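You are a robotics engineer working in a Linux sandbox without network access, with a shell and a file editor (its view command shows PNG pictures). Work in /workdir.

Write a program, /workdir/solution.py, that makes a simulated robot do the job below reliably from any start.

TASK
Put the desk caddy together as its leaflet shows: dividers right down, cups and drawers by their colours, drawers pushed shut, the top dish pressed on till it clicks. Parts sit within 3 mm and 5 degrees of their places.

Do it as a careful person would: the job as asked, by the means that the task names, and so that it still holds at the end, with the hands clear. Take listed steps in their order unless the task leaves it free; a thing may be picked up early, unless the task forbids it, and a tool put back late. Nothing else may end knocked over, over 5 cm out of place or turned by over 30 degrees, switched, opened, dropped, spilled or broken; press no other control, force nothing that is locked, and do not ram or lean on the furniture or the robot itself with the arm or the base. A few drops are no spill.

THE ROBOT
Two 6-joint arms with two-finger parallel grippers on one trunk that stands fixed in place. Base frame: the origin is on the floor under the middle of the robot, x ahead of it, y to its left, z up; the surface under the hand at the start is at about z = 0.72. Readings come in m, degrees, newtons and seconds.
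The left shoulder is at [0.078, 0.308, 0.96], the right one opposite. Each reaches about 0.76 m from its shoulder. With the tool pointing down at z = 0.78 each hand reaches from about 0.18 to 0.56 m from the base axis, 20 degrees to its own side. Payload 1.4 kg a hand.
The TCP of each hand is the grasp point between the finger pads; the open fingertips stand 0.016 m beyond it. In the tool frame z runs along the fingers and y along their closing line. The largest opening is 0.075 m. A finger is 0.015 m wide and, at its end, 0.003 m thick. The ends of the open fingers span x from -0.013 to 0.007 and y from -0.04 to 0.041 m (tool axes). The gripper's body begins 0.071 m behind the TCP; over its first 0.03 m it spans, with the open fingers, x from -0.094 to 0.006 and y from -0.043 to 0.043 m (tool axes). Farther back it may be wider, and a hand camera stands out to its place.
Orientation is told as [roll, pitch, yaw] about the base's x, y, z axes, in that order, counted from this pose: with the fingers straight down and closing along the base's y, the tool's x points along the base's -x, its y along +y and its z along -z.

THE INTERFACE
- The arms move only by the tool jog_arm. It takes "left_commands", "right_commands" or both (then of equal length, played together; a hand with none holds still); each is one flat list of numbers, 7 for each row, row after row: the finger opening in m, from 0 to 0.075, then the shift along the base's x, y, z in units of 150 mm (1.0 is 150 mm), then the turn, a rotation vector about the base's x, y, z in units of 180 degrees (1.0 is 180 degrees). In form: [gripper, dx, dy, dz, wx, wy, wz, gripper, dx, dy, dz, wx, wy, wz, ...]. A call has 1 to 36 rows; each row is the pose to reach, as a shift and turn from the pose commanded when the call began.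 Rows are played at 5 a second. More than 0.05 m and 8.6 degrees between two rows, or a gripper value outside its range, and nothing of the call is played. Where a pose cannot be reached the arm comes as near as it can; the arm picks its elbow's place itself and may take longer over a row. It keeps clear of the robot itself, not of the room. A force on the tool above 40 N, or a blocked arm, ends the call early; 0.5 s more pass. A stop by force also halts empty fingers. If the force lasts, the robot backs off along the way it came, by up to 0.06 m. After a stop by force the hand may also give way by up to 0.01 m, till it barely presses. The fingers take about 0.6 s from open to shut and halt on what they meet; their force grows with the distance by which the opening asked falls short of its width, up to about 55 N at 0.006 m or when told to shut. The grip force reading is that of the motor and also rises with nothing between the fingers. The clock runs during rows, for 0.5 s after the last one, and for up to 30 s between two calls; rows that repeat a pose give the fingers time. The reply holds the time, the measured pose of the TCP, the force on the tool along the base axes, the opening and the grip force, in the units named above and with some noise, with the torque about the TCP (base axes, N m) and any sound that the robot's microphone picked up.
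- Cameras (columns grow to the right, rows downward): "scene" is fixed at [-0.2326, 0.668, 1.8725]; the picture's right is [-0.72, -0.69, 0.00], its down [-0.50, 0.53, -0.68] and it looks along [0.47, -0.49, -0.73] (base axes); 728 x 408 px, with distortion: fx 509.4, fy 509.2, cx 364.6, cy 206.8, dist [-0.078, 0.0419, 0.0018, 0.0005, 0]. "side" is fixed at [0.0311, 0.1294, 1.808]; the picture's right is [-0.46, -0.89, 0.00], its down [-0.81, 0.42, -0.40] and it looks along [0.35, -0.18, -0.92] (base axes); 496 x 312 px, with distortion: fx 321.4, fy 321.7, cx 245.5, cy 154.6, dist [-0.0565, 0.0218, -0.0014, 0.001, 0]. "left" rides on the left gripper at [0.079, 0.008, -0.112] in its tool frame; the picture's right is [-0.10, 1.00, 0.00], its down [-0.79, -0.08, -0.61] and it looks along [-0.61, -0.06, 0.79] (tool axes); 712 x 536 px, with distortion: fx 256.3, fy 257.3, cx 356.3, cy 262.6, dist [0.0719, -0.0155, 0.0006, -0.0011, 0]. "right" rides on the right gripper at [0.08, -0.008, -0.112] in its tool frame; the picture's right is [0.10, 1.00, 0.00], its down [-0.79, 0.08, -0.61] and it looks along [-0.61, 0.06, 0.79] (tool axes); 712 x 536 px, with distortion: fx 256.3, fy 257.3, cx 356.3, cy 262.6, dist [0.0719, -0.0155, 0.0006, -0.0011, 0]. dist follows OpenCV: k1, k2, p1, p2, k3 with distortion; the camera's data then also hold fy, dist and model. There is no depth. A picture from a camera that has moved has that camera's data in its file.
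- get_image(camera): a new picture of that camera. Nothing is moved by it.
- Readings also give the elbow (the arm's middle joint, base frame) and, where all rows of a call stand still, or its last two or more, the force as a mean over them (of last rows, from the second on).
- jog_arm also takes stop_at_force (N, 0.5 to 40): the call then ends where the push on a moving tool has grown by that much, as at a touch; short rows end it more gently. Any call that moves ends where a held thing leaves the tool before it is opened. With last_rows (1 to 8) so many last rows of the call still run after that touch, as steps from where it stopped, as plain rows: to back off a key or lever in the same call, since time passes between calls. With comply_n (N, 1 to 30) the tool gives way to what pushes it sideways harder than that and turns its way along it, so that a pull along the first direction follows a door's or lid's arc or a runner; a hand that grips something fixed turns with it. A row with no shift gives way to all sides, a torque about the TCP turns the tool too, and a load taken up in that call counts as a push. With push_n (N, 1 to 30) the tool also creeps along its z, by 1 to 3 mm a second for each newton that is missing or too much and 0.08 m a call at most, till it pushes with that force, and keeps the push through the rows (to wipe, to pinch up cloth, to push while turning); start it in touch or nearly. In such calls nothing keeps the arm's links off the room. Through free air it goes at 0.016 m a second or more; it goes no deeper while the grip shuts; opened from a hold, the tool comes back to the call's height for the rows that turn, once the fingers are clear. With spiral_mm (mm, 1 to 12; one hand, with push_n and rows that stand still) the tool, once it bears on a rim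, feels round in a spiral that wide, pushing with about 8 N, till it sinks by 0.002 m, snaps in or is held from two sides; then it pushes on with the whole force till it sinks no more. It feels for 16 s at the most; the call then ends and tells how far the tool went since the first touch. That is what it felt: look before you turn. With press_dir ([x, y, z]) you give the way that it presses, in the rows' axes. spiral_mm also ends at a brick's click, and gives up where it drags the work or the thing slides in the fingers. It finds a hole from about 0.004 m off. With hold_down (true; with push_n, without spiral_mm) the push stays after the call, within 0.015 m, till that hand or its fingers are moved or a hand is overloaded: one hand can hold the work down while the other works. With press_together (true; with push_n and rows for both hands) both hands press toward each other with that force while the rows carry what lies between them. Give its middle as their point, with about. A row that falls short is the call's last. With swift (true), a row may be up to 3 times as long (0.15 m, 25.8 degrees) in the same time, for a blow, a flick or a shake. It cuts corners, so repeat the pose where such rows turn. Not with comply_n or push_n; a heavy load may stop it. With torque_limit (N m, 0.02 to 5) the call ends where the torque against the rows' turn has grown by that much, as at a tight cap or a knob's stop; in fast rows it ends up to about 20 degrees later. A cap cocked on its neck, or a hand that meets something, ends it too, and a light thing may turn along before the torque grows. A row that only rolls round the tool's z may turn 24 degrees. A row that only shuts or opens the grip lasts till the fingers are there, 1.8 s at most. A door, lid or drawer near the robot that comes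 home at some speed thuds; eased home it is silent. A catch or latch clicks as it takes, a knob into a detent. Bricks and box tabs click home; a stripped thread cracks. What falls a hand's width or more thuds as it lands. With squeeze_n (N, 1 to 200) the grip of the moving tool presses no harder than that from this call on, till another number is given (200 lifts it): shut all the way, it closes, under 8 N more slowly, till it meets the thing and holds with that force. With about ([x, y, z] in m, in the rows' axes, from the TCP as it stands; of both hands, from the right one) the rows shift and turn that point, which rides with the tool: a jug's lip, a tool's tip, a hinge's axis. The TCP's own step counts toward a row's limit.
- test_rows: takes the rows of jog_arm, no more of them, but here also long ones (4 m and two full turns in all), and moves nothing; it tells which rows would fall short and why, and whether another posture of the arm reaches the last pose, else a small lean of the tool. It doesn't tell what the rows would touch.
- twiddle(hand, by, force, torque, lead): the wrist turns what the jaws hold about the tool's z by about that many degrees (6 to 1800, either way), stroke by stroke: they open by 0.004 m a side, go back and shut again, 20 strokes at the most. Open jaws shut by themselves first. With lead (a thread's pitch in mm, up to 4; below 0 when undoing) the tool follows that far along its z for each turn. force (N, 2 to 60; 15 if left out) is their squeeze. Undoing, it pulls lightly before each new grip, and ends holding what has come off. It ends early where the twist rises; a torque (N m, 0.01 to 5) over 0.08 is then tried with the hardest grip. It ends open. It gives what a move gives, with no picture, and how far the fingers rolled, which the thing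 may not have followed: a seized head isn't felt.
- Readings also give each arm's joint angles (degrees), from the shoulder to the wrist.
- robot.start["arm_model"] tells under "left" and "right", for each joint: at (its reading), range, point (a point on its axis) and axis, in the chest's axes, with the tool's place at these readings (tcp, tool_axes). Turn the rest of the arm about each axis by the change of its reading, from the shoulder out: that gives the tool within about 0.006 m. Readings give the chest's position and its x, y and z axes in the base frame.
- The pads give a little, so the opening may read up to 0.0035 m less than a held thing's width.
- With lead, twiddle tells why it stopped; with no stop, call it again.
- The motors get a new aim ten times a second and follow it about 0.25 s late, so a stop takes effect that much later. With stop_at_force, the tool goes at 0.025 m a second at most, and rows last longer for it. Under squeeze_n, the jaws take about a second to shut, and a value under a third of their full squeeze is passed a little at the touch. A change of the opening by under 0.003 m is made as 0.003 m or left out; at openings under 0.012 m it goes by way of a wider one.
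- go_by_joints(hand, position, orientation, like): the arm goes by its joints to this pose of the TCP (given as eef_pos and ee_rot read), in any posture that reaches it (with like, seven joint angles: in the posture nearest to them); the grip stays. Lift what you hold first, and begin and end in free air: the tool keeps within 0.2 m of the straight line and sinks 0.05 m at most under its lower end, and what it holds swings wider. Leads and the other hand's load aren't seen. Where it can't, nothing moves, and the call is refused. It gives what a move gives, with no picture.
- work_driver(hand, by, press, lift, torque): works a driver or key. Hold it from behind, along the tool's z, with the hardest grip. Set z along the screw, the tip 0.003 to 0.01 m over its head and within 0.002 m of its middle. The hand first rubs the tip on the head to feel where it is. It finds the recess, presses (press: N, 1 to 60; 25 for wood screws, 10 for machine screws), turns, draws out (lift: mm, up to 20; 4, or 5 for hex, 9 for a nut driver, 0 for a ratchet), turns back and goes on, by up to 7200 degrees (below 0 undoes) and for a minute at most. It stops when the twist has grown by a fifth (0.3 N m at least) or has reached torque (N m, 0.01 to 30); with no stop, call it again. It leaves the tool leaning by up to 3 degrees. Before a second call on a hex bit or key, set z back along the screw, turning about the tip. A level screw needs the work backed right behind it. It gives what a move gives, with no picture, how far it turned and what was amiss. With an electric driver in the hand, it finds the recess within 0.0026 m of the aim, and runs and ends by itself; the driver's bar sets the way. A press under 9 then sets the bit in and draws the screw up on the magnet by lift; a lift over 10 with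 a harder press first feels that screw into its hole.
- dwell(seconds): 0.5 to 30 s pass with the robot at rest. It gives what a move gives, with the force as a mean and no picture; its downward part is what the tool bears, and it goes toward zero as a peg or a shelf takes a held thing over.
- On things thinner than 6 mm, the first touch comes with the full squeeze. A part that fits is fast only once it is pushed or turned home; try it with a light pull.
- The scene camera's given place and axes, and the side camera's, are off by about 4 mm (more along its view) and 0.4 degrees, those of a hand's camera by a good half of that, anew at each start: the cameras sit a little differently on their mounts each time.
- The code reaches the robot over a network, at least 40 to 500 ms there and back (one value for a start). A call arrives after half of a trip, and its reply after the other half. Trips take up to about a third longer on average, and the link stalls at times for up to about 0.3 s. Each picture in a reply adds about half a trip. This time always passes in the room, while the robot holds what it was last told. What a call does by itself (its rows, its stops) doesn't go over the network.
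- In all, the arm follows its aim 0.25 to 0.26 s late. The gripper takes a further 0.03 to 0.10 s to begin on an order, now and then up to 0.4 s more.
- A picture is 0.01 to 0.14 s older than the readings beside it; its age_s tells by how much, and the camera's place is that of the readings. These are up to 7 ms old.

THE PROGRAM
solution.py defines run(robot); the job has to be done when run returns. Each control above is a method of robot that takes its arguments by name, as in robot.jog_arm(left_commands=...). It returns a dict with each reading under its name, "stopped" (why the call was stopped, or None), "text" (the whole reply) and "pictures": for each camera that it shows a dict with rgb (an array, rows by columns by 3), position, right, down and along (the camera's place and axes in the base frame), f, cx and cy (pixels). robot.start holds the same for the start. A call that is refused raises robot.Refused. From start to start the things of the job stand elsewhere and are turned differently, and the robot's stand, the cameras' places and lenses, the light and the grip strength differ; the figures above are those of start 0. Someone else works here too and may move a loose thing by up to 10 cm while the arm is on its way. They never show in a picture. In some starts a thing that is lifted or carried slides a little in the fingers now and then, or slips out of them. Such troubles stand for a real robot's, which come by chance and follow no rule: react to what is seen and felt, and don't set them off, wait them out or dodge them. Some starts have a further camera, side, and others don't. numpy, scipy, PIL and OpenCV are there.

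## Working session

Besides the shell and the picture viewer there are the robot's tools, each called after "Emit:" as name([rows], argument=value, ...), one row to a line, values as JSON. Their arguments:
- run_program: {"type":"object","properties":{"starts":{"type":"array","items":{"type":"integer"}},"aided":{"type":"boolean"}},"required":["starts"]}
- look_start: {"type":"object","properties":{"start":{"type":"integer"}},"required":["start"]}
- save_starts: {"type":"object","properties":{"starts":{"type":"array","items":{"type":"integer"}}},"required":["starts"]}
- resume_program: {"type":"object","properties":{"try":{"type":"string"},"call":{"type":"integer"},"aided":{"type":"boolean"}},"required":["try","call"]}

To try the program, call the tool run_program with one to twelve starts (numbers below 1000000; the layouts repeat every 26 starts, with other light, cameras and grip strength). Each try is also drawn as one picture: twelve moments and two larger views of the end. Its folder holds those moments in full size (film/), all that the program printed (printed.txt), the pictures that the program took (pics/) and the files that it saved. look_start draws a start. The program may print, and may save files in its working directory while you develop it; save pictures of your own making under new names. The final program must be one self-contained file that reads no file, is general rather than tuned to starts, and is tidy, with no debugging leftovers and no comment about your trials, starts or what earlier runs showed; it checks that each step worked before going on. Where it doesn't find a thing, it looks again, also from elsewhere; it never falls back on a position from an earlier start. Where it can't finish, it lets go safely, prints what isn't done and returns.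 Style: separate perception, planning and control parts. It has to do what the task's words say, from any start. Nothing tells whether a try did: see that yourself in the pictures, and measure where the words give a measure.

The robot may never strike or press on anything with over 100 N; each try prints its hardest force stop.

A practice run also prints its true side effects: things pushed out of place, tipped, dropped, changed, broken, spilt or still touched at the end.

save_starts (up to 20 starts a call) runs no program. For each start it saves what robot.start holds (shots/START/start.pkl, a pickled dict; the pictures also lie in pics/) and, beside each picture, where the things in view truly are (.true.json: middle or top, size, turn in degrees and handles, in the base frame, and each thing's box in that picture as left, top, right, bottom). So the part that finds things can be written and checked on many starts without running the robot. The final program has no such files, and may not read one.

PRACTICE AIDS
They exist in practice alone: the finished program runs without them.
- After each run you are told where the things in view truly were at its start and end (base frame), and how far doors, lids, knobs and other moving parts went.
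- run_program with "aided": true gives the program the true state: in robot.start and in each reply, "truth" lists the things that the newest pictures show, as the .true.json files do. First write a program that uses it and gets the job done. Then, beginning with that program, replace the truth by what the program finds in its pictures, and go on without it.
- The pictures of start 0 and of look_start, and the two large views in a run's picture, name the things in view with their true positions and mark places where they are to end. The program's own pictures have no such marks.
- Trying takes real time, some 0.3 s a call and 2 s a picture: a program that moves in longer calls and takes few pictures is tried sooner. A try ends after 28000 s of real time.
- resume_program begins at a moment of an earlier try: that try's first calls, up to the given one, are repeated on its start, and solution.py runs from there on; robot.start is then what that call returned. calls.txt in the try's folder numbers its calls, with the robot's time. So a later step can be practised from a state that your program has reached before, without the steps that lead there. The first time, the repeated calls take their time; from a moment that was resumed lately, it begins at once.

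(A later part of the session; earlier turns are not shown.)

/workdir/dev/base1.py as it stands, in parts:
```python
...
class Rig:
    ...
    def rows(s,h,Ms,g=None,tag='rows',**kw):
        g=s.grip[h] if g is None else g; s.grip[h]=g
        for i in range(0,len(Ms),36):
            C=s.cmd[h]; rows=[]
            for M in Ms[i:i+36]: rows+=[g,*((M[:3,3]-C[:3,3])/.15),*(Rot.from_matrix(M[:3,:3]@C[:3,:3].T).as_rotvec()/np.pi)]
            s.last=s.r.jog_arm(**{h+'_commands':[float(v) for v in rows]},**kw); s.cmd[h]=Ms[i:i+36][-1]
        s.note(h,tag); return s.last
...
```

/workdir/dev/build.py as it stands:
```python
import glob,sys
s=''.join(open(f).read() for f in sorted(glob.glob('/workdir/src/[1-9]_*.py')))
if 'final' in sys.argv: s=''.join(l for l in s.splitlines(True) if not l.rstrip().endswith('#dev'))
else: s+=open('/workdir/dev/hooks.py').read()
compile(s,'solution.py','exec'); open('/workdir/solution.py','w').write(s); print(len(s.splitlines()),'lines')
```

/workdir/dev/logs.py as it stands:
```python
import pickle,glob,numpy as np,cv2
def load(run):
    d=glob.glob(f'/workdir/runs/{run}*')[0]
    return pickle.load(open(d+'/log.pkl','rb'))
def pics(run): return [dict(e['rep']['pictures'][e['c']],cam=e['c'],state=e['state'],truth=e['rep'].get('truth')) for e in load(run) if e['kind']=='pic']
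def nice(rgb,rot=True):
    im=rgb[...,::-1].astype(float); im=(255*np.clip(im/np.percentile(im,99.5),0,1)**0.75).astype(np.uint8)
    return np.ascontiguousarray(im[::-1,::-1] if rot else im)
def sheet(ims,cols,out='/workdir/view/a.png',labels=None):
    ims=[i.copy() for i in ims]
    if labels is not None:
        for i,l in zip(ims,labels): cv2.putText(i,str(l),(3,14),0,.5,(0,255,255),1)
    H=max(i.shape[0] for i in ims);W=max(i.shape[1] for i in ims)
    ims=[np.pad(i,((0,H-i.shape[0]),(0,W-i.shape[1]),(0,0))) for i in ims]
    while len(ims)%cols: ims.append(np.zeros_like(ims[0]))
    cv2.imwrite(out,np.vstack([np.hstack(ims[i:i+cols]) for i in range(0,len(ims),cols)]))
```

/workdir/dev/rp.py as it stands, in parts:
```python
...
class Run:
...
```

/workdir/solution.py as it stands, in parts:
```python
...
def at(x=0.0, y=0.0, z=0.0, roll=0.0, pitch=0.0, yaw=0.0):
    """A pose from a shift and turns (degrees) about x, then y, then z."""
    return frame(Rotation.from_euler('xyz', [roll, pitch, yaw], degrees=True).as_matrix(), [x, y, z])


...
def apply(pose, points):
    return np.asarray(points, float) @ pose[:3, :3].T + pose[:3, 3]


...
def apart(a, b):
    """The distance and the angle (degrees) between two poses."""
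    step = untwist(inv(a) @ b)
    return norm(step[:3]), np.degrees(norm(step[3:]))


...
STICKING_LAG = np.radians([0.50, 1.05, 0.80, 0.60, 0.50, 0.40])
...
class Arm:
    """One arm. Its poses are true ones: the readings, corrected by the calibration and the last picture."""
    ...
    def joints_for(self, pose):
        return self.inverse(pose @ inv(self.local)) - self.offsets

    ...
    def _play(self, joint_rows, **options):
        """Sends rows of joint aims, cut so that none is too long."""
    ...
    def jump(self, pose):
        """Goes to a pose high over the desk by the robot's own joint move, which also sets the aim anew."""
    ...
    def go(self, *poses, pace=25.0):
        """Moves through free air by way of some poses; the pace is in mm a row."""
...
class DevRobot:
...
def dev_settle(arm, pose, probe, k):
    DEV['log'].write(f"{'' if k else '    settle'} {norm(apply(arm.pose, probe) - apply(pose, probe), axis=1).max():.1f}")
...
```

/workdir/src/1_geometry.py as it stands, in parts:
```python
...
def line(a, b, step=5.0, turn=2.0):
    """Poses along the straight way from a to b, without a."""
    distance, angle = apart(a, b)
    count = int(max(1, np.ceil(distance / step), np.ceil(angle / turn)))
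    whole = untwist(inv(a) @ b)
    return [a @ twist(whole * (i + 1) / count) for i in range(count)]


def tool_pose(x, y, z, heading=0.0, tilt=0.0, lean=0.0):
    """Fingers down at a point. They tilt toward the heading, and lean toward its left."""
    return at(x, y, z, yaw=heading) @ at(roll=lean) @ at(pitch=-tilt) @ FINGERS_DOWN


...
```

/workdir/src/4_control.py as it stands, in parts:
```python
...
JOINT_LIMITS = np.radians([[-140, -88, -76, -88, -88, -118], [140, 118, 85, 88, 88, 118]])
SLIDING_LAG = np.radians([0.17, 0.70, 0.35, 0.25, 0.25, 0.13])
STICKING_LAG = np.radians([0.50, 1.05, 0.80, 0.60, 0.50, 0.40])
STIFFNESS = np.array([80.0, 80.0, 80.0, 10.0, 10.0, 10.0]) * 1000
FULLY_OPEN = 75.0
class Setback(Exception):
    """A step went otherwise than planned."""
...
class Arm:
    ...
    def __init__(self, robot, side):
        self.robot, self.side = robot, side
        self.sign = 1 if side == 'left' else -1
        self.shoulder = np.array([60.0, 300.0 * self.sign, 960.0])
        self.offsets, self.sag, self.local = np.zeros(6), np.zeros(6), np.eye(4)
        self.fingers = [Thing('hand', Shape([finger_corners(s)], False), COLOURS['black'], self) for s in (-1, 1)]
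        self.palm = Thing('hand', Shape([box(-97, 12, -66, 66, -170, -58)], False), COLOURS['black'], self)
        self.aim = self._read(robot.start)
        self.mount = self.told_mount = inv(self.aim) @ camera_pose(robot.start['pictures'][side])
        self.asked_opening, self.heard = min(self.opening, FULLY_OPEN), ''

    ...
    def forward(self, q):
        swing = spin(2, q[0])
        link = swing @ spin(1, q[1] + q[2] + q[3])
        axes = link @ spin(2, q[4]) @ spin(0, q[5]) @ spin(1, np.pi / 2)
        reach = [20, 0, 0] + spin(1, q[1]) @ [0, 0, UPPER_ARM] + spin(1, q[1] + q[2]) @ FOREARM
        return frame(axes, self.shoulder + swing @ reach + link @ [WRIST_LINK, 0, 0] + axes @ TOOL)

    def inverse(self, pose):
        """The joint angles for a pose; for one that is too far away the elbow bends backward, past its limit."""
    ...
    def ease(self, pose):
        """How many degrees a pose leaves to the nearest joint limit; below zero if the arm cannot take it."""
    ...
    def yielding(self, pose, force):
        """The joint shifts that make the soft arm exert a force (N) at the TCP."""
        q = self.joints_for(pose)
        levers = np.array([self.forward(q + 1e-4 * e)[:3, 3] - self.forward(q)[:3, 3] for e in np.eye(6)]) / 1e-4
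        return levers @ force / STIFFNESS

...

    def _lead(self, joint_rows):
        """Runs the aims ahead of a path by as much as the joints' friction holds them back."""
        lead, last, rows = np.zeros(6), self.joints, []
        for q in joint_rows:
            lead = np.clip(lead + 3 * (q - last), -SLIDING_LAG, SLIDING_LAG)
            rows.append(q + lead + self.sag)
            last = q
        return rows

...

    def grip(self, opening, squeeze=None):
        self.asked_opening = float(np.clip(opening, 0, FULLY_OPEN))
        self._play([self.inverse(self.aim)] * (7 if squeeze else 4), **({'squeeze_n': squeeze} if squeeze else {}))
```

View /workdir/view/a.png

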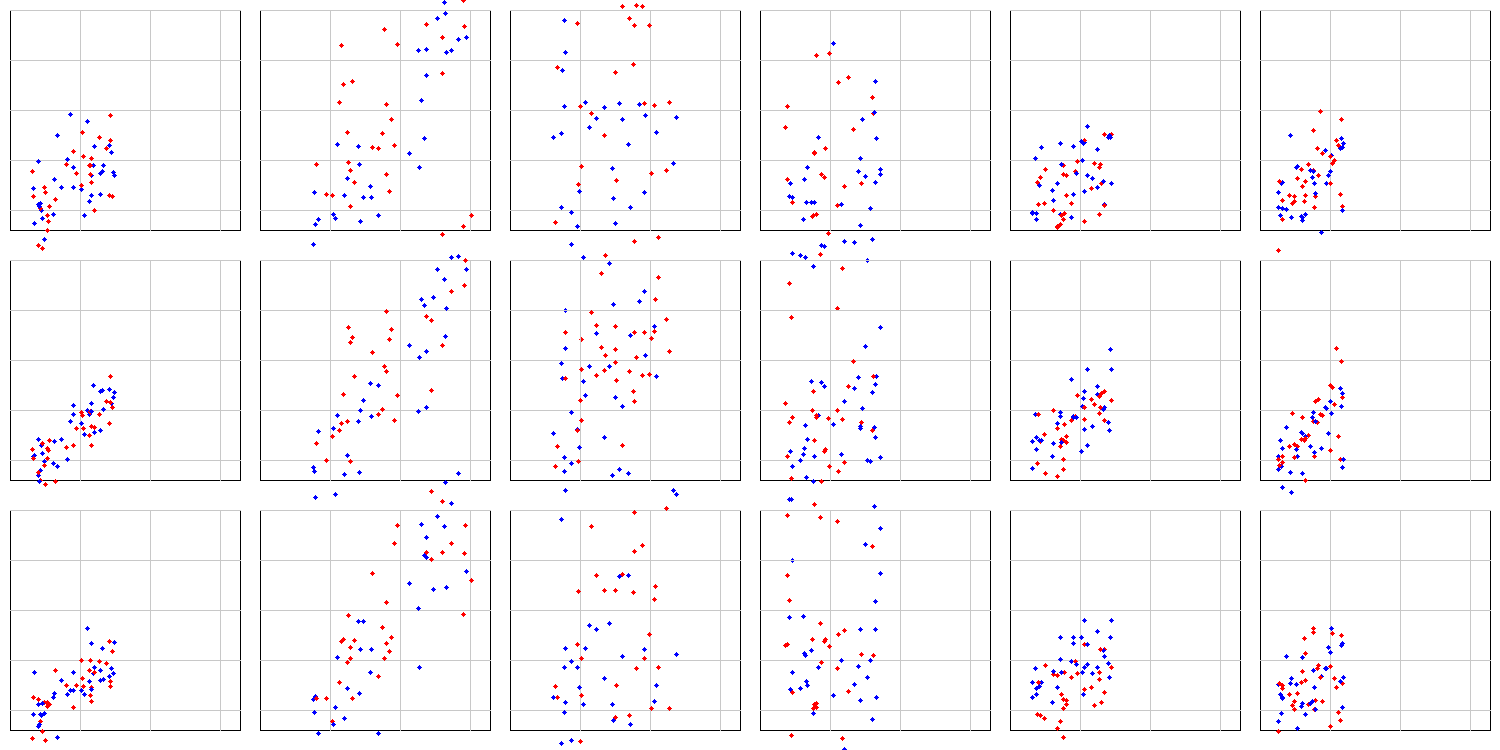

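```bash
cd /workdir/dev; cat > t24.py <<'EOF'
exec(open('/workdir/dev/off.py').read())
o=pickle.load(open(f'/workdir/runs/014_start1/exp.pkl','rb'))
for e in o[:10]: print(np.degrees(e[1]),np.degrees(e[2]))
for e in [e for e in o if e[0]=='swing'][:12]: print(e[1],np.degrees(e[2]),e[3])
exec(open('/workdir/dev/rp.py').read()); r=Run('013_start1'); print(np.degrees(r.arms['right'].inverse(tool_pose(470, -100, 900, 90, 18))))
EOF
python3 t24.py; sed -n 1,5p ../runs/014_start1/calls.txt; sed -n 20,26p ../runs/014_start1/calls.txt;  sed -n 80,86p ../runs/014_start1/calls.txt; cat ../runs/014_start1/dev.txt | head; cat t13.py | head -30
```

```text
[-0.91  3.03 -0.76 -1.73  0.67  0.65] [-0.21  1.63 -0.7  -0.18 -0.09  0.07]
[-0.33 -2.53  1.51 -0.83 -1.25 -0.53] [-0.11 -0.96  0.69 -0.36 -0.3  -0.22]
[ 0.54  1.29 -1.92  0.76 -0.88  1.18] [-0.06  0.2  -0.09 -0.03  0.04  0.02]
[-0.63  1.03 -2.34  1.1   0.44  0.84] [-0.15  0.07 -0.23  0.02  0.16  0.17]
[-0.35  1.96  1.36 -0.45 -1.07  1.06] [ 0.07  0.83 -0.23  0.54 -0.34  0.25]
[ 0.91  1.92  1.93 -0.57  1.28  0.9 ] [0.29 0.32 0.53 0.23 0.21 0.28]
[ 0.53 -0.84  2.12 -1.6   1.35  0.69] [-0.03  0.05 -0.14  0.15  0.38  0.23]
[ 1.16  2.74  1.02 -0.67 -1.07 -1.01] [ 0.26  1.22  0.22 -0.04 -0.09 -0.19]
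[ 1.37  1.7  -1.61  0.4  -1.11  1.12] [ 0.31  0.31 -0.45  0.15 -0.42  0.32]
[ 1.13 -1.08 -1.24  0.37  0.61 -0.64] [ 0.22  0.04 -0.46  0.41 -0.    0.02]
0 [-0.16  0.25 -1.03  0.48 -0.04  0.03] [ 2.83 -0.18  2.8 ]
1 [ 0.1  -0.33  1.12 -0.77 -0.11 -0.2 ] [-1.47 -0.28 -2.5 ]
2 [-0.07  0.16 -0.22  0.29  0.23  0.24] [-0.57 -0.08 -0.2 ]
3 [ 0.01 -0.69  0.65 -0.2  -0.   -0.21] [-1.17 -0.58  2.2 ]
0 [ 0.25 -0.91  1.08 -0.7  -0.26  0.39] [-1.75  0.69  2.08]
1 [-0.38 -0.4   0.19  0.19  0.32 -0.36] [ 0.05 -2.41  2.18]
2 [ 0.05  0.79 -0.7   0.52 -0.04 -0.22] [ 0.15  0.29 -2.92]
3 [ 0.03 -0.29  0.42 -0.57 -0.21  0.34] [ 0.65 -0.01  0.38]
0 [-0.19 -0.03 -0.55  0.34 -0.   -0.21] [ 1.98 -0.82  2.66]
1 [ 0.13 -0.1   0.22 -0.56  0.01  0.34] [ 0.58  1.58 -0.14]
2 [-0.14  0.15 -0.03  0.18  0.04 -0.02] [-0.32 -1.22 -1.04]
3 [-0.11 -0.09  0.64 -0.62 -0.03 -0.37] [ 0.38 -1.02 -2.14]
[ 24.92  40.19 -22.63  64.65  16.27 -63.96]
1 1.6 s go_by_joints
2 2.8 s jog_arm
3 9.2 s jog_arm
4 10.2 s jog_arm
5 11.2 s jog_arm
20 27.1 s jog_arm
21 28.1 s jog_arm
22 29.1 s jog_arm
23 30.2 s jog_arm
24 31.4 s jog_arm
25 32.6 s jog_arm
26 33.6 s jog_arm
80 91.0 s jog_arm
81 92.2 s jog_arm
82 93.6 s jog_arm
83 95.1 s jog_arm
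84 96.5 s jog_arm
85 97.9 s jog_arm
86 99.2 s jog_arm
exec(open('/workdir/dev/off.py').read())
def dev_reply(*a): pass
class FR:
    def get_image(s,camera): return dict(pictures={camera:s.p})
ALL=[]
for run in sorted(glob.glob('/workdir/runs/010_*')):
    kit=Kit(); log=pickle.load(open(f'{run}/log.pkl','rb')); tr=truths(log); t0=time.time()
    P=[dict(e['rep']['pictures'][e['c']],cam=e['c'],state=e['state']) for e in log if e['kind']=='pic']
    r=FR(); r.start=log[0]['rep']; arms={h:Arm(r,h) for h in('right','left')}; S=[]
    big=[kit.body,kit.dividers_tray,kit.drawers_tray]
    for t in big: t.local=tr[t.name]
    for i in range(16):
        p=r.p=P[i]; a=arms[p['cam']]; a._read(p['state']); a.picture(); a.local=np.eye(4)
        t=kit.body if i%8>=4 else kit.dividers_tray if i<8 else kit.drawers_tray
        g=[t]+[q for q in kit.parts if q.parent is t]
        v=View(p,a,big+kit.parts+a.fingers+[a.palm])
        f=fit_edges([v],[g],{a:doubt(8,2.5)},5); s1=f.overall(g); f=fit_edges([v],[g],{a:doubt(8,2.5)},5)
        if abs(s1-f.overall(g))>.05 or s1<.5: print(run[-8:],i,s1,f.overall(g))
        S.append((p['cam'],a.joints,t.name,inv(t.pose)@a.camera,f.information,a.told_mount))
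        if i==0:
            a.local=np.eye(4); G=colour_guesses(v,t,at(500,-280,DESK,yaw=-90),160,50,4)
            print(run[-8:],[(np.round((g-tr[t.name])[:2,3]).tolist(),round(yaw_of(g)-yaw_of(tr[t.name]))) for g in G])
    ALL.append((run[-8:],S,tr))
pickle.dump(ALL,open('sight.pkl','wb'))
```

```bash
cd /workdir/dev; cat > exp1.py <<'EOF'
def run(robot):
    R = DevRobot(robot); arm = Arm(R, 'right'); out = []; rng = np.random.default_rng(1); last = {}
    def dev_reply2(a, r): last['r'] = r
    globals()['dev_reply'] = dev_reply2
    base = tool_pose(470, -100, 930, 90, 18)
    arm.jump(at(z=40) @ base); arm.go(base); q = arm.joints_for(base)
    def do(kind, rows):
        arm._play(rows); out.append((kind, np.degrees(rows[-1] - q), np.degrees(arm.joints - q), np.array(last['r']['right_joint angles']), (arm.pose - base)[:3, 3]))
    tri = np.r_[np.arange(0, 2.5, .2), np.arange(2.4, -2.5, -.2), np.arange(-2.4, .1, .2)]
    for a in tri: do('elbow', [q + np.radians([0, 0, a, 0, 0, 0])])
    for a in tri: do('all', [q + np.radians([.5, 1, -1, 1, .5, .5]) * a])
    for i in range(6):
        d = np.radians([1.5, 2.5, -2.5, 2, 1.5, 1.5])
        do('back', [q - d] * 3); do('ramp', list(np.linspace(q - d, q, 9)[1:]))
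    for i in range(6):
        do('back', [q - d] * 3); do('ease', [q - d * u for u in (.7, .45, .27, .15, .07, .02, 0)])
    for i in range(6):
        do('quiv', [q + STICKING_LAG * 2 * (1 - j / 12) * (-1) ** j for j in range(13)])
    for i in range(6):
        do('quiv2', [q + STICKING_LAG * 2 * (1 - j // 2 / 10) * (-1) ** (j // 2) for j in range(21)])
    for i in range(4): do('hold', [q] * 4)
    pickle.dump(out, open('exp.pkl', 'wb'))
EOF
python3 build.py; cat exp1.py >> ../solution.py
```

```text
1230 lines
```

Emit:
run_program(starts=[12], aided=true)

```text
start 12: the program ran to its end; ended at 184 s after 144 calls; force stops 0; side effects: none; picture: runs/015_start12/film.png
truly, at the start (base frame, m): caddy body middle [0.565, -0.049, 0.77], turned -91.0 degrees; low long divider middle [0.572, -0.318, 0.751], turned -90.0 degrees; tall long divider middle [0.622, -0.318, 0.759], turned -90.0 degrees; sloped cross divider middle [0.481, -0.282, 0.762], turned -90.0 degrees; sloped cross divider middle [0.48, -0.352, 0.762], turned -90.0 degrees; blue pen cup middle [0.371, -0.272, 0.773], turned -90.0 degrees; pink clip cup middle [0.37, -0.362, 0.761], turned -90.0 degrees; red caddy drawer middle [0.393, 0.279, 0.737], turned -90.0 degrees; yellow caddy drawer middle [0.393, 0.193, 0.737], turned -90.0 degrees; green caddy drawer middle [0.548, 0.28, 0.737], turned -90.0 degrees; caddy top dish middle [0.551, 0.194, 0.735], turned -90.0 degrees; caddy dividers tray middle [0.492, -0.317, 0.729], turned -90.0 degrees; caddy drawers tray middle [0.469, 0.236, 0.725], turned -90.0 degrees; loose stack of plastic gloves middle [0.584, -0.548, 0.723], its own corners [[0.527, -0.481, 0.722], [0.524, -0.614, 0.723], [0.664, -0.604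, 0.723], [0.644, -0.473, 0.722]], 100% lying open
truly, at the end (base frame, m): caddy body middle [0.565, -0.049, 0.77], turned -91.0 degrees; low long divider middle [0.572, -0.318, 0.751], turned -90.0 degrees; tall long divider middle [0.622, -0.318, 0.759], turned -90.0 degrees; sloped cross divider middle [0.481, -0.282, 0.762], turned -90.0 degrees; sloped cross divider middle [0.48, -0.352, 0.762], turned -90.0 degrees; blue pen cup middle [0.371, -0.272, 0.773], turned -90.0 degrees; pink clip cup middle [0.37, -0.362, 0.761], turned -90.0 degrees; red caddy drawer middle [0.393, 0.279, 0.737], turned -90.0 degrees; yellow caddy drawer middle [0.393, 0.193, 0.737], turned -90.0 degrees; green caddy drawer middle [0.548, 0.28, 0.737], turned -90.0 degrees; caddy top dish middle [0.551, 0.194, 0.735], turned -90.0 degrees; caddy dividers tray middle [0.492, -0.317, 0.729], turned -90.0 degrees; caddy drawers tray middle [0.469, 0.236, 0.725], turned -90.0 degrees; desk caddy leaflet middle [0.806, -0.245, 0.853], turned -94.0 degrees
```

```bash
cd /workdir/dev; cat > t24.py <<'EOF'
exec(open('/workdir/dev/off.py').read())
o=pickle.load(open(f'/workdir/runs/015_start12/exp.pkl','rb'))
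im=np.full((300,1750,3),255,np.uint8)
for n,(kind,j) in enumerate([('elbow',2)]+[('all',j) for j in range(6)]):
    P=np.array([(e[1][j],e[2][j]) for e in o if e[0]==kind]); k=115/abs(P[:,0]).max(); c=np.array([n*250+125,150]); cv2.line(im,tuple(c-[115,-115]),tuple(c+[115,-115]),(200,200,200))
    px=(c+P*[k,-k]).astype(int); cv2.polylines(im,[px],False,(255,0,0))
    for p in px: cv2.circle(im,tuple(p),2,(0,0,255),-1)
    cv2.putText(im,f'{kind} {j} +-{abs(P[:,0]).max():.1f}',(n*250+10,20),0,.5,(0,0,0))
cv2.imwrite('/workdir/view/a.png',im)
for e in o:
    if e[0] in('ramp','ease','quiv','quiv2','hold'): print(e[0],e[2],e[3][:4],e[4])
EOF
python3 t24.py
```

```text
ramp [-0.36 -0.82  0.75 -0.43 -0.23 -0.39] [24.6 39.4  0.  61.3] [ 1.1 -3.5  2.8]
ramp [-0.31 -0.87  0.84 -0.44 -0.44 -0.17] [24.6 39.3  0.  61.4] [ 0.8 -3.9  2.8]
ramp [-0.16 -0.84  0.58 -0.35 -0.51  0.01] [24.7 39.2  0.  61.3] [ 0.8 -2.7  3.7]
ramp [-0.19 -0.81  0.64 -0.28 -0.43 -0.24] [24.7 39.4  0.  61.2] [ 0.5 -2.9  3.2]
ramp [-0.29 -0.56  0.23  0.03 -0.36 -0.2 ] [24.6 39.6  0.  60.9] [ 0.9 -3.4  3.1]
ramp [-0.12 -0.86  0.71 -0.28 -0.53 -0.19] [24.8 39.3  0.  61.3] [ 0.1 -2.8  3.2]
ease [-0.29 -0.77  0.65 -0.35 -0.33 -0.34] [24.7 39.4  0.  61.3] [ 1.  -3.3  2.9]
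ease [-0.22 -0.42 -0.    0.37 -0.13 -0.29] [24.7 39.7  0.  60.6] [-0.1 -2.5  3.1]
ease [-0.22 -0.7   0.65 -0.32 -0.28 -0.39] [24.7 39.5  0.  61.2] [ 0.6 -2.7  2.3]
ease [-0.19 -0.54  0.06 -0.03 -0.57 -0.52] [24.8 39.6  0.  60.6] [ 1.9 -2.8  3.8]
ease [-0.25 -0.9   0.97 -0.63 -0.48 -0.18] [24.7 39.3  0.  61.5] [ 0.9 -3.4  2.4]
ease [-0.16 -0.75  0.77 -0.43 -0.63 -0.14] [24.7 39.4  0.  61.3] [ 0.6 -3.2  2.1]
quiv [ 0.09  0.13  0.08  0.08 -0.09  0.19] [25.  40.3  0.  60.7] [-1.   0.1 -1.4]
quiv [-0.04 -0.03  0.21  0.19 -0.16  0.05] [24.9 40.2  0.  60.7] [-1.2 -1.4 -0.8]
quiv [ 0.09  0.05 -0.26  0.14 -0.15  0.1 ] [25.  40.1  0.  60.5] [0.2 0.4 0.8]
quiv [ 0.01  0.46 -0.86  0.65 -0.11  0.04] [24.9 40.5  0.  59.9] [ 0.5 -0.   0.3]
quiv [-0.03 -0.12  0.1   0.1  -0.07 -0.14] [24.9 40.1  0.  60.7] [-0.4 -0.7  0.4]
quiv [ 0.14 -0.1   0.05 -0.04 -0.15  0.16] [25.  40.   0.  60.7] [-0.4  0.6  0.5]
quiv2 [-0.05 -0.09  0.43 -0.4  -0.14  0.07] [24.9 40.1  0.  61. ] [ 0.3 -0.7 -1.2]
quiv2 [ 0.12 -0.6   0.58 -0.05 -0.03 -0.06] [25.1 39.5  0.  61.2] [-2.  -0.   1.9]
quiv2 [-0.02 -0.07  0.16 -0.12 -0.01  0.09] [24.9 40.   0.  60.8] [-0.1 -0.2 -0.2]
quiv2 [ 0.1   0.13 -0.33  0.18 -0.12 -0.09] [25.  40.2  0.  60.3] [0.3 0.6 0.5]
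quiv2 [ 0.03 -0.04 -0.1   0.37 -0.01 -0.04] [24.9 40.1  0.  60.5] [-1.1 -0.3  0.7]
quiv2 [ 0.    0.09 -0.38  0.29 -0.22  0.  ] [24.9 40.2  0.  60.3] [ 0.5 -0.5  1. ]
hold [-0.08  0.06 -0.35  0.27 -0.12 -0.07] [24.9 40.2  0.  60.3] [ 0.7 -0.8  1.1]
hold [-0.08  0.06 -0.35  0.27 -0.12 -0.07] [24.9 40.2  0.  60.3] [ 0.7 -0.8  1.1]
hold [-0.08  0.06 -0.35  0.27 -0.12 -0.07] [24.9 40.2  0.  60.3] [ 0.7 -0.8  1.1]
hold [-0.08  0.06 -0.35  0.27 -0.12 -0.07] [24.9 40.2  0.  60.3] [ 0.7 -0.8  1.1]
```

View /workdir/view/a.png

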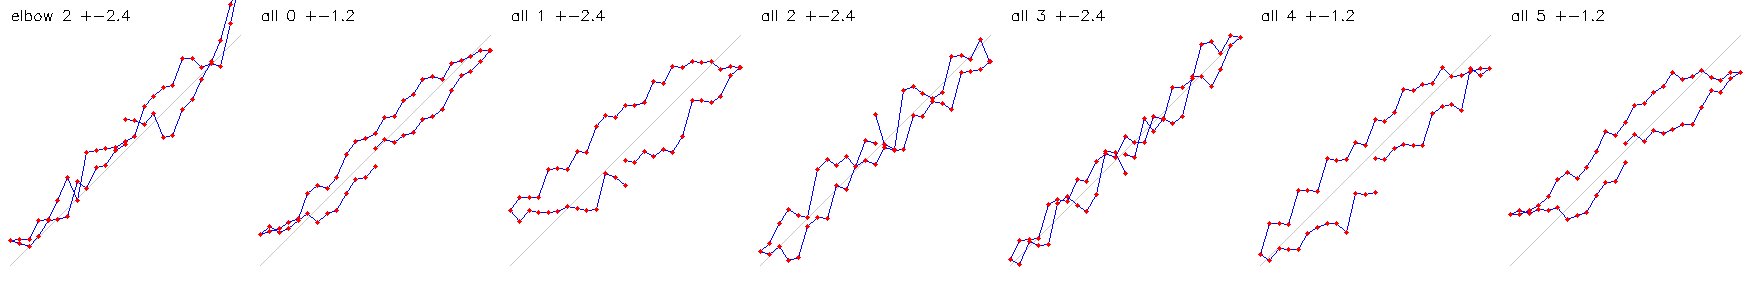

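```bash
cd /workdir; python3 - <<'EOF'
s=open('src/4_control.py').read()
s=s.replace("""SLIDING_LAG = np.radians([0.17, 0.70, 0.35, 0.25, 0.25, 0.13])
STICKING_LAG = np.radians([0.50, 1.05, 0.80, 0.60, 0.50, 0.40])
""","""FRICTION_LAG = np.radians([0.20, 0.70, 0.40, 0.30, 0.32, 0.22])
""")
s=s.replace("self.offsets, self.sag, self.local = np.zeros(6), np.zeros(6), np.eye(4)","self.offsets, self.local = np.zeros(6), np.eye(4)\n        self.lags = np.array([-FRICTION_LAG, FRICTION_LAG])")
a=s.index("    def _lead("); b=s.index("    def grip(")
s=s[:a]+'''    def _follow(self, joint_rows, learn=False):
        """Follows a path with the aims ahead of it by as much as each joint's friction holds it back.

        In free air, what is missing at the end corrects these lags."""
        begin, way, rows = self.joints, np.zeros(6), []
        for last, q in zip([begin, *joint_rows], joint_rows):
            way = np.clip(way + 6 * (q - last) / FRICTION_LAG, -1, 1)
            rows.append(q + self.lags[0] + (self.lags[1] - self.lags[0]) * (way + 1) / 2)
        self._play(rows)
        if learn:
            self.lags += 0.3 * np.array([way == -1, way == 1]) * (joint_rows[-1] - self.joints)
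            self.lags = np.clip(self.lags, np.outer([-2.5, -0.2], FRICTION_LAG), np.outer([0.2, 2.5], FRICTION_LAG))

    def go(self, *poses, pace=25.0):
        """Moves through free air by way of some poses; the pace is in mm a row."""
        rows, last = [], self.joints
        for pose in poses:
            if self.ease(pose) < -5:
                raise Setback(f'the {self.side} arm cannot reach a pose')
            q = self.joints_for(pose)
            distance, angle = apart(self.forward(last), self.forward(q))
            count = int(max(distance / pace, angle / pace * 4, 1)) + 1
            rows += list(np.linspace(last, q, count + 1)[1:])
            last = q
        self._follow(rows + rows[-1:])

    def glide(self, *poses, pace=3.0, free=False):
        """Moves along straight lines, slowing down at the end."""
        path = [self.pose]
        for pose in poses:
            path += line(path[-1], pose, pace, pace / 2)
        rows = [self.joints_for(p) for p in path]
        self._follow(rows[1:-1] + [rows[-1] + (rows[-2] - rows[-1]) * rest for rest in (0.5, 0.2, 0)], free)

    def settle(self, pose, tolerance=0.7, probe=((0, 0, 0),)):
        """Brings some points of the tool frame to within a tolerance of where a pose puts them."""
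        for _ in range(6):
            dev_settle(self, pose, probe, _)  #dev
            if norm(apply(self.pose, probe) - apply(pose, probe), axis=1).max() < tolerance:
                return
            self.glide(pose, pace=2, free=True)

    def press(self, pose, force):
        """Builds up a force against something that the tool touches at a pose, and keeps it."""
        push, q = self.yielding(pose, force), self.joints_for(pose)
        self._follow(np.linspace(q, q + push, 4 + int(norm(force) / 3))[1:])

    def relax(self):
        """Brings the aim back to where the tool is."""
        self._play(np.linspace(self.inverse(self.aim), self.joints + self.lags.mean(0), 4)[1:])

'''+s[b:]
open('src/4_control.py','w').write(s)
EOF
cd dev; cat > exp1.py <<'EOF'
def run(robot):
    R = DevRobot(robot); out = []; rng = np.random.default_rng(1)
    for side, base, way in (('right', tool_pose(470, -100, 930, 90, 18), (0, 0, -1)), ('left', tool_pose(350, 60, 900, 0, 30), (1, 0, 0))):
        arm = Arm(R, side); way = np.array(way)
        arm.jump(at(z=40) @ base)
        for i in range(9):
            T = at(*rng.uniform(-15, 15, 3)) @ base
            arm.go(at(*rng.uniform(-40, 40, 2), 60) @ T, at(z=30) @ T); arm.glide(T, pace=5, free=True); E = [(arm.pose - T)[:3, 3]]
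            for k in range(3): arm.glide(T, pace=2, free=True); E.append((arm.pose - T)[:3, 3])
            for k in range(4): T = at(*way * 3) @ T; arm.glide(T, pace=1.5, free=True); E.append((arm.pose - T)[:3, 3])
            out.append((side, np.array(E), np.degrees(arm.lags)))
        arm.jump(tool_pose(320, 330 * arm.sign, 1000))
    pickle.dump(out, open('exp.pkl', 'wb'))
EOF
python3 build.py; cat exp1.py >> ../solution.py; cat > t24.py <<'EOF'
exec(open('/workdir/dev/off.py').read())
np.set_printoptions(precision=1)
for f in sorted(glob.glob(f'/workdir/runs/{sys.argv[1]}_*/exp.pkl')):
    o=pickle.load(open(f,'rb'))
    for side in('right','left'):
        E=np.array([e[1] for e in o if e[0]==side])[1:]; print(f[14:26],side,*np.sqrt((E**2).mean(0)),'lags',([e[2] for e in o if e[0]==side][-1]*100).round().astype(int).tolist())
EOF
```

```text
1219 lines
```

Emit:
run_program(starts=[1,12], aided=true)

```text
start 1: the program crashed; ended at 2 s after 1 calls; force stops 0; side effects: none; picture: runs/016_start1/film.png
truly, at the start (base frame, m): caddy body middle [0.514, -0.027, 0.77], turned -94.0 degrees; low long divider middle [0.573, -0.285, 0.751], turned -77.0 degrees; tall long divider middle [0.622, -0.274, 0.759], turned -77.0 degrees; sloped cross divider middle [0.475, -0.272, 0.762], turned -77.0 degrees; sloped cross divider middle [0.491, -0.34, 0.762], turned -77.0 degrees; blue pen cup middle [0.366, -0.286, 0.773], turned -77.0 degrees; pink clip cup middle [0.386, -0.374, 0.761], turned -77.0 degrees; red caddy drawer middle [0.384, 0.287, 0.737], turned -90.0 degrees; yellow caddy drawer middle [0.384, 0.201, 0.737], turned -90.0 degrees; green caddy drawer middle [0.539, 0.287, 0.737], turned -90.0 degrees; caddy top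 dish middle [0.542, 0.201, 0.735], turned -90.0 degrees; caddy drawers tray middle [0.46, 0.244, 0.725], turned -90.0 degrees; caddy dividers tray middle [0.495, -0.303, 0.729], turned -77.0 degrees; loose stack of plastic gloves middle [0.584, -0.548, 0.723], its own corners [[0.527, -0.481, 0.722], [0.524, -0.614, 0.723], [0.664, -0.604, 0.723], [0.644, -0.473, 0.722]], 100% lying open
truly, at the end (base frame, m): caddy body middle [0.514, -0.027, 0.77], turned -94.0 degrees; low long divider middle [0.573, -0.285, 0.751], turned -77.0 degrees; tall long divider middle [0.622, -0.274, 0.759], turned -77.0 degrees; sloped cross divider middle [0.475, -0.272, 0.762], turned -77.0 degrees; sloped cross divider middle [0.491, -0.34, 0.762], turned -77.0 degrees; blue pen cup middle [0.366, -0.286, 0.773], turned -77.0 degrees; pink clip cup middle [0.386, -0.374, 0.761], turned -77.0 degrees; red caddy drawer middle [0.384, 0.287, 0.737], turned -90.0 degrees; yellow caddy drawer middle [0.384, 0.201, 0.737], turned -90.0 degrees; green caddy drawer middle [0.539, 0.287, 0.737], turned -90.0 degrees; caddy top dish middle [0.542, 0.201, 0.735], turned -90.0 degrees; caddy drawers tray middle [0.46, 0.244, 0.725], turned -90.0 degrees; caddy dividers tray middle [0.495, -0.303, 0.729], turned -77.0 degrees; desk caddy leaflet middle [0.808, -0.235, 0.853], turned -91.0 degrees
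Traceback (most recent call last):
  File "solution.py", line 1227, in run
    arm.go(at(*rng.uniform(-40, 40, 2), 60) @ T, at(z=30) @ T); arm.glide(T, pace=5, free=True); E = [(arm.pose - T)[:3, 3]]
    ~~~~~~^^^^^^^^^^^^^^^^^^^^^^^^^^^^^^^^^^^^^^^^^^^^^^^^^^^^
  File "solution.py", line 805, in go
    raise Setback(f'the {self.side} arm cannot reach a pose')
<run_path>.Setback: the right arm cannot reach a pose

start 12: the program crashed; ended at 1 s after 1 calls; force stops 0; side effects: none; picture: runs/016_start12/film.png
truly, at the start (base frame, m): caddy body middle [0.565, -0.049, 0.77], turned -91.0 degrees; low long divider middle [0.572, -0.318, 0.751], turned -90.0 degrees; tall long divider middle [0.622, -0.318, 0.759], turned -90.0 degrees; sloped cross divider middle [0.481, -0.282, 0.762], turned -90.0 degrees; sloped cross divider middle [0.48, -0.352, 0.762], turned -90.0 degrees; blue pen cup middle [0.371, -0.272, 0.773], turned -90.0 degrees; pink clip cup middle [0.37, -0.362, 0.761], turned -90.0 degrees; red caddy drawer middle [0.393, 0.279, 0.737], turned -90.0 degrees; yellow caddy drawer middle [0.393, 0.193, 0.737], turned -90.0 degrees; green caddy drawer middle [0.548, 0.28, 0.737], turned -90.0 degrees; caddy top dish middle [0.551, 0.194, 0.735], turned -90.0 degrees; caddy dividers tray middle [0.492, -0.317, 0.729], turned -90.0 degrees; caddy drawers tray middle [0.469, 0.236, 0.725], turned -90.0 degrees; loose stack of plastic gloves middle [0.584, -0.548, 0.723], its own corners [[0.527, -0.481, 0.722], [0.524, -0.614, 0.723], [0.664, -0.604, 0.723], [0.644, -0.473, 0.722]], 100% lying open
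truly, at the end (base frame, m): caddy body middle [0.565, -0.049, 0.77], turned -91.0 degrees; low long divider middle [0.572, -0.318, 0.751], turned -90.0 degrees; tall long divider middle [0.622, -0.318, 0.759], turned -90.0 degrees; sloped cross divider middle [0.481, -0.282, 0.762], turned -90.0 degrees; sloped cross divider middle [0.48, -0.352, 0.762], turned -90.0 degrees; blue pen cup middle [0.371, -0.272, 0.773], turned -90.0 degrees; pink clip cup middle [0.37, -0.362, 0.761], turned -90.0 degrees; red caddy drawer middle [0.393, 0.279, 0.737], turned -90.0 degrees; yellow caddy drawer middle [0.393, 0.193, 0.737], turned -90.0 degrees; green caddy drawer middle [0.548, 0.28, 0.737], turned -90.0 degrees; caddy top dish middle [0.551, 0.194, 0.735], turned -90.0 degrees; caddy drawers tray middle [0.469, 0.236, 0.725], turned -90.0 degrees; caddy dividers tray middle [0.492, -0.317, 0.729], turned -90.0 degrees; desk caddy leaflet middle [0.806, -0.245, 0.853], turned -94.0 degrees
Traceback (most recent call last):
  File "solution.py", line 1227, in run
    arm.go(at(*rng.uniform(-40, 40, 2), 60) @ T, at(z=30) @ T); arm.glide(T, pace=5, free=True); E = [(arm.pose - T)[:3, 3]]
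    ~~~~~~^^^^^^^^^^^^^^^^^^^^^^^^^^^^^^^^^^^^^^^^^^^^^^^^^^^^
  File "solution.py", line 805, in go
    raise Setback(f'the {self.side} arm cannot reach a pose')
<run_path>.Setback: the right arm cannot reach a pose
```

```bash
cd /workdir/dev; python3 t24.py 016
```

```text
(no output)
```

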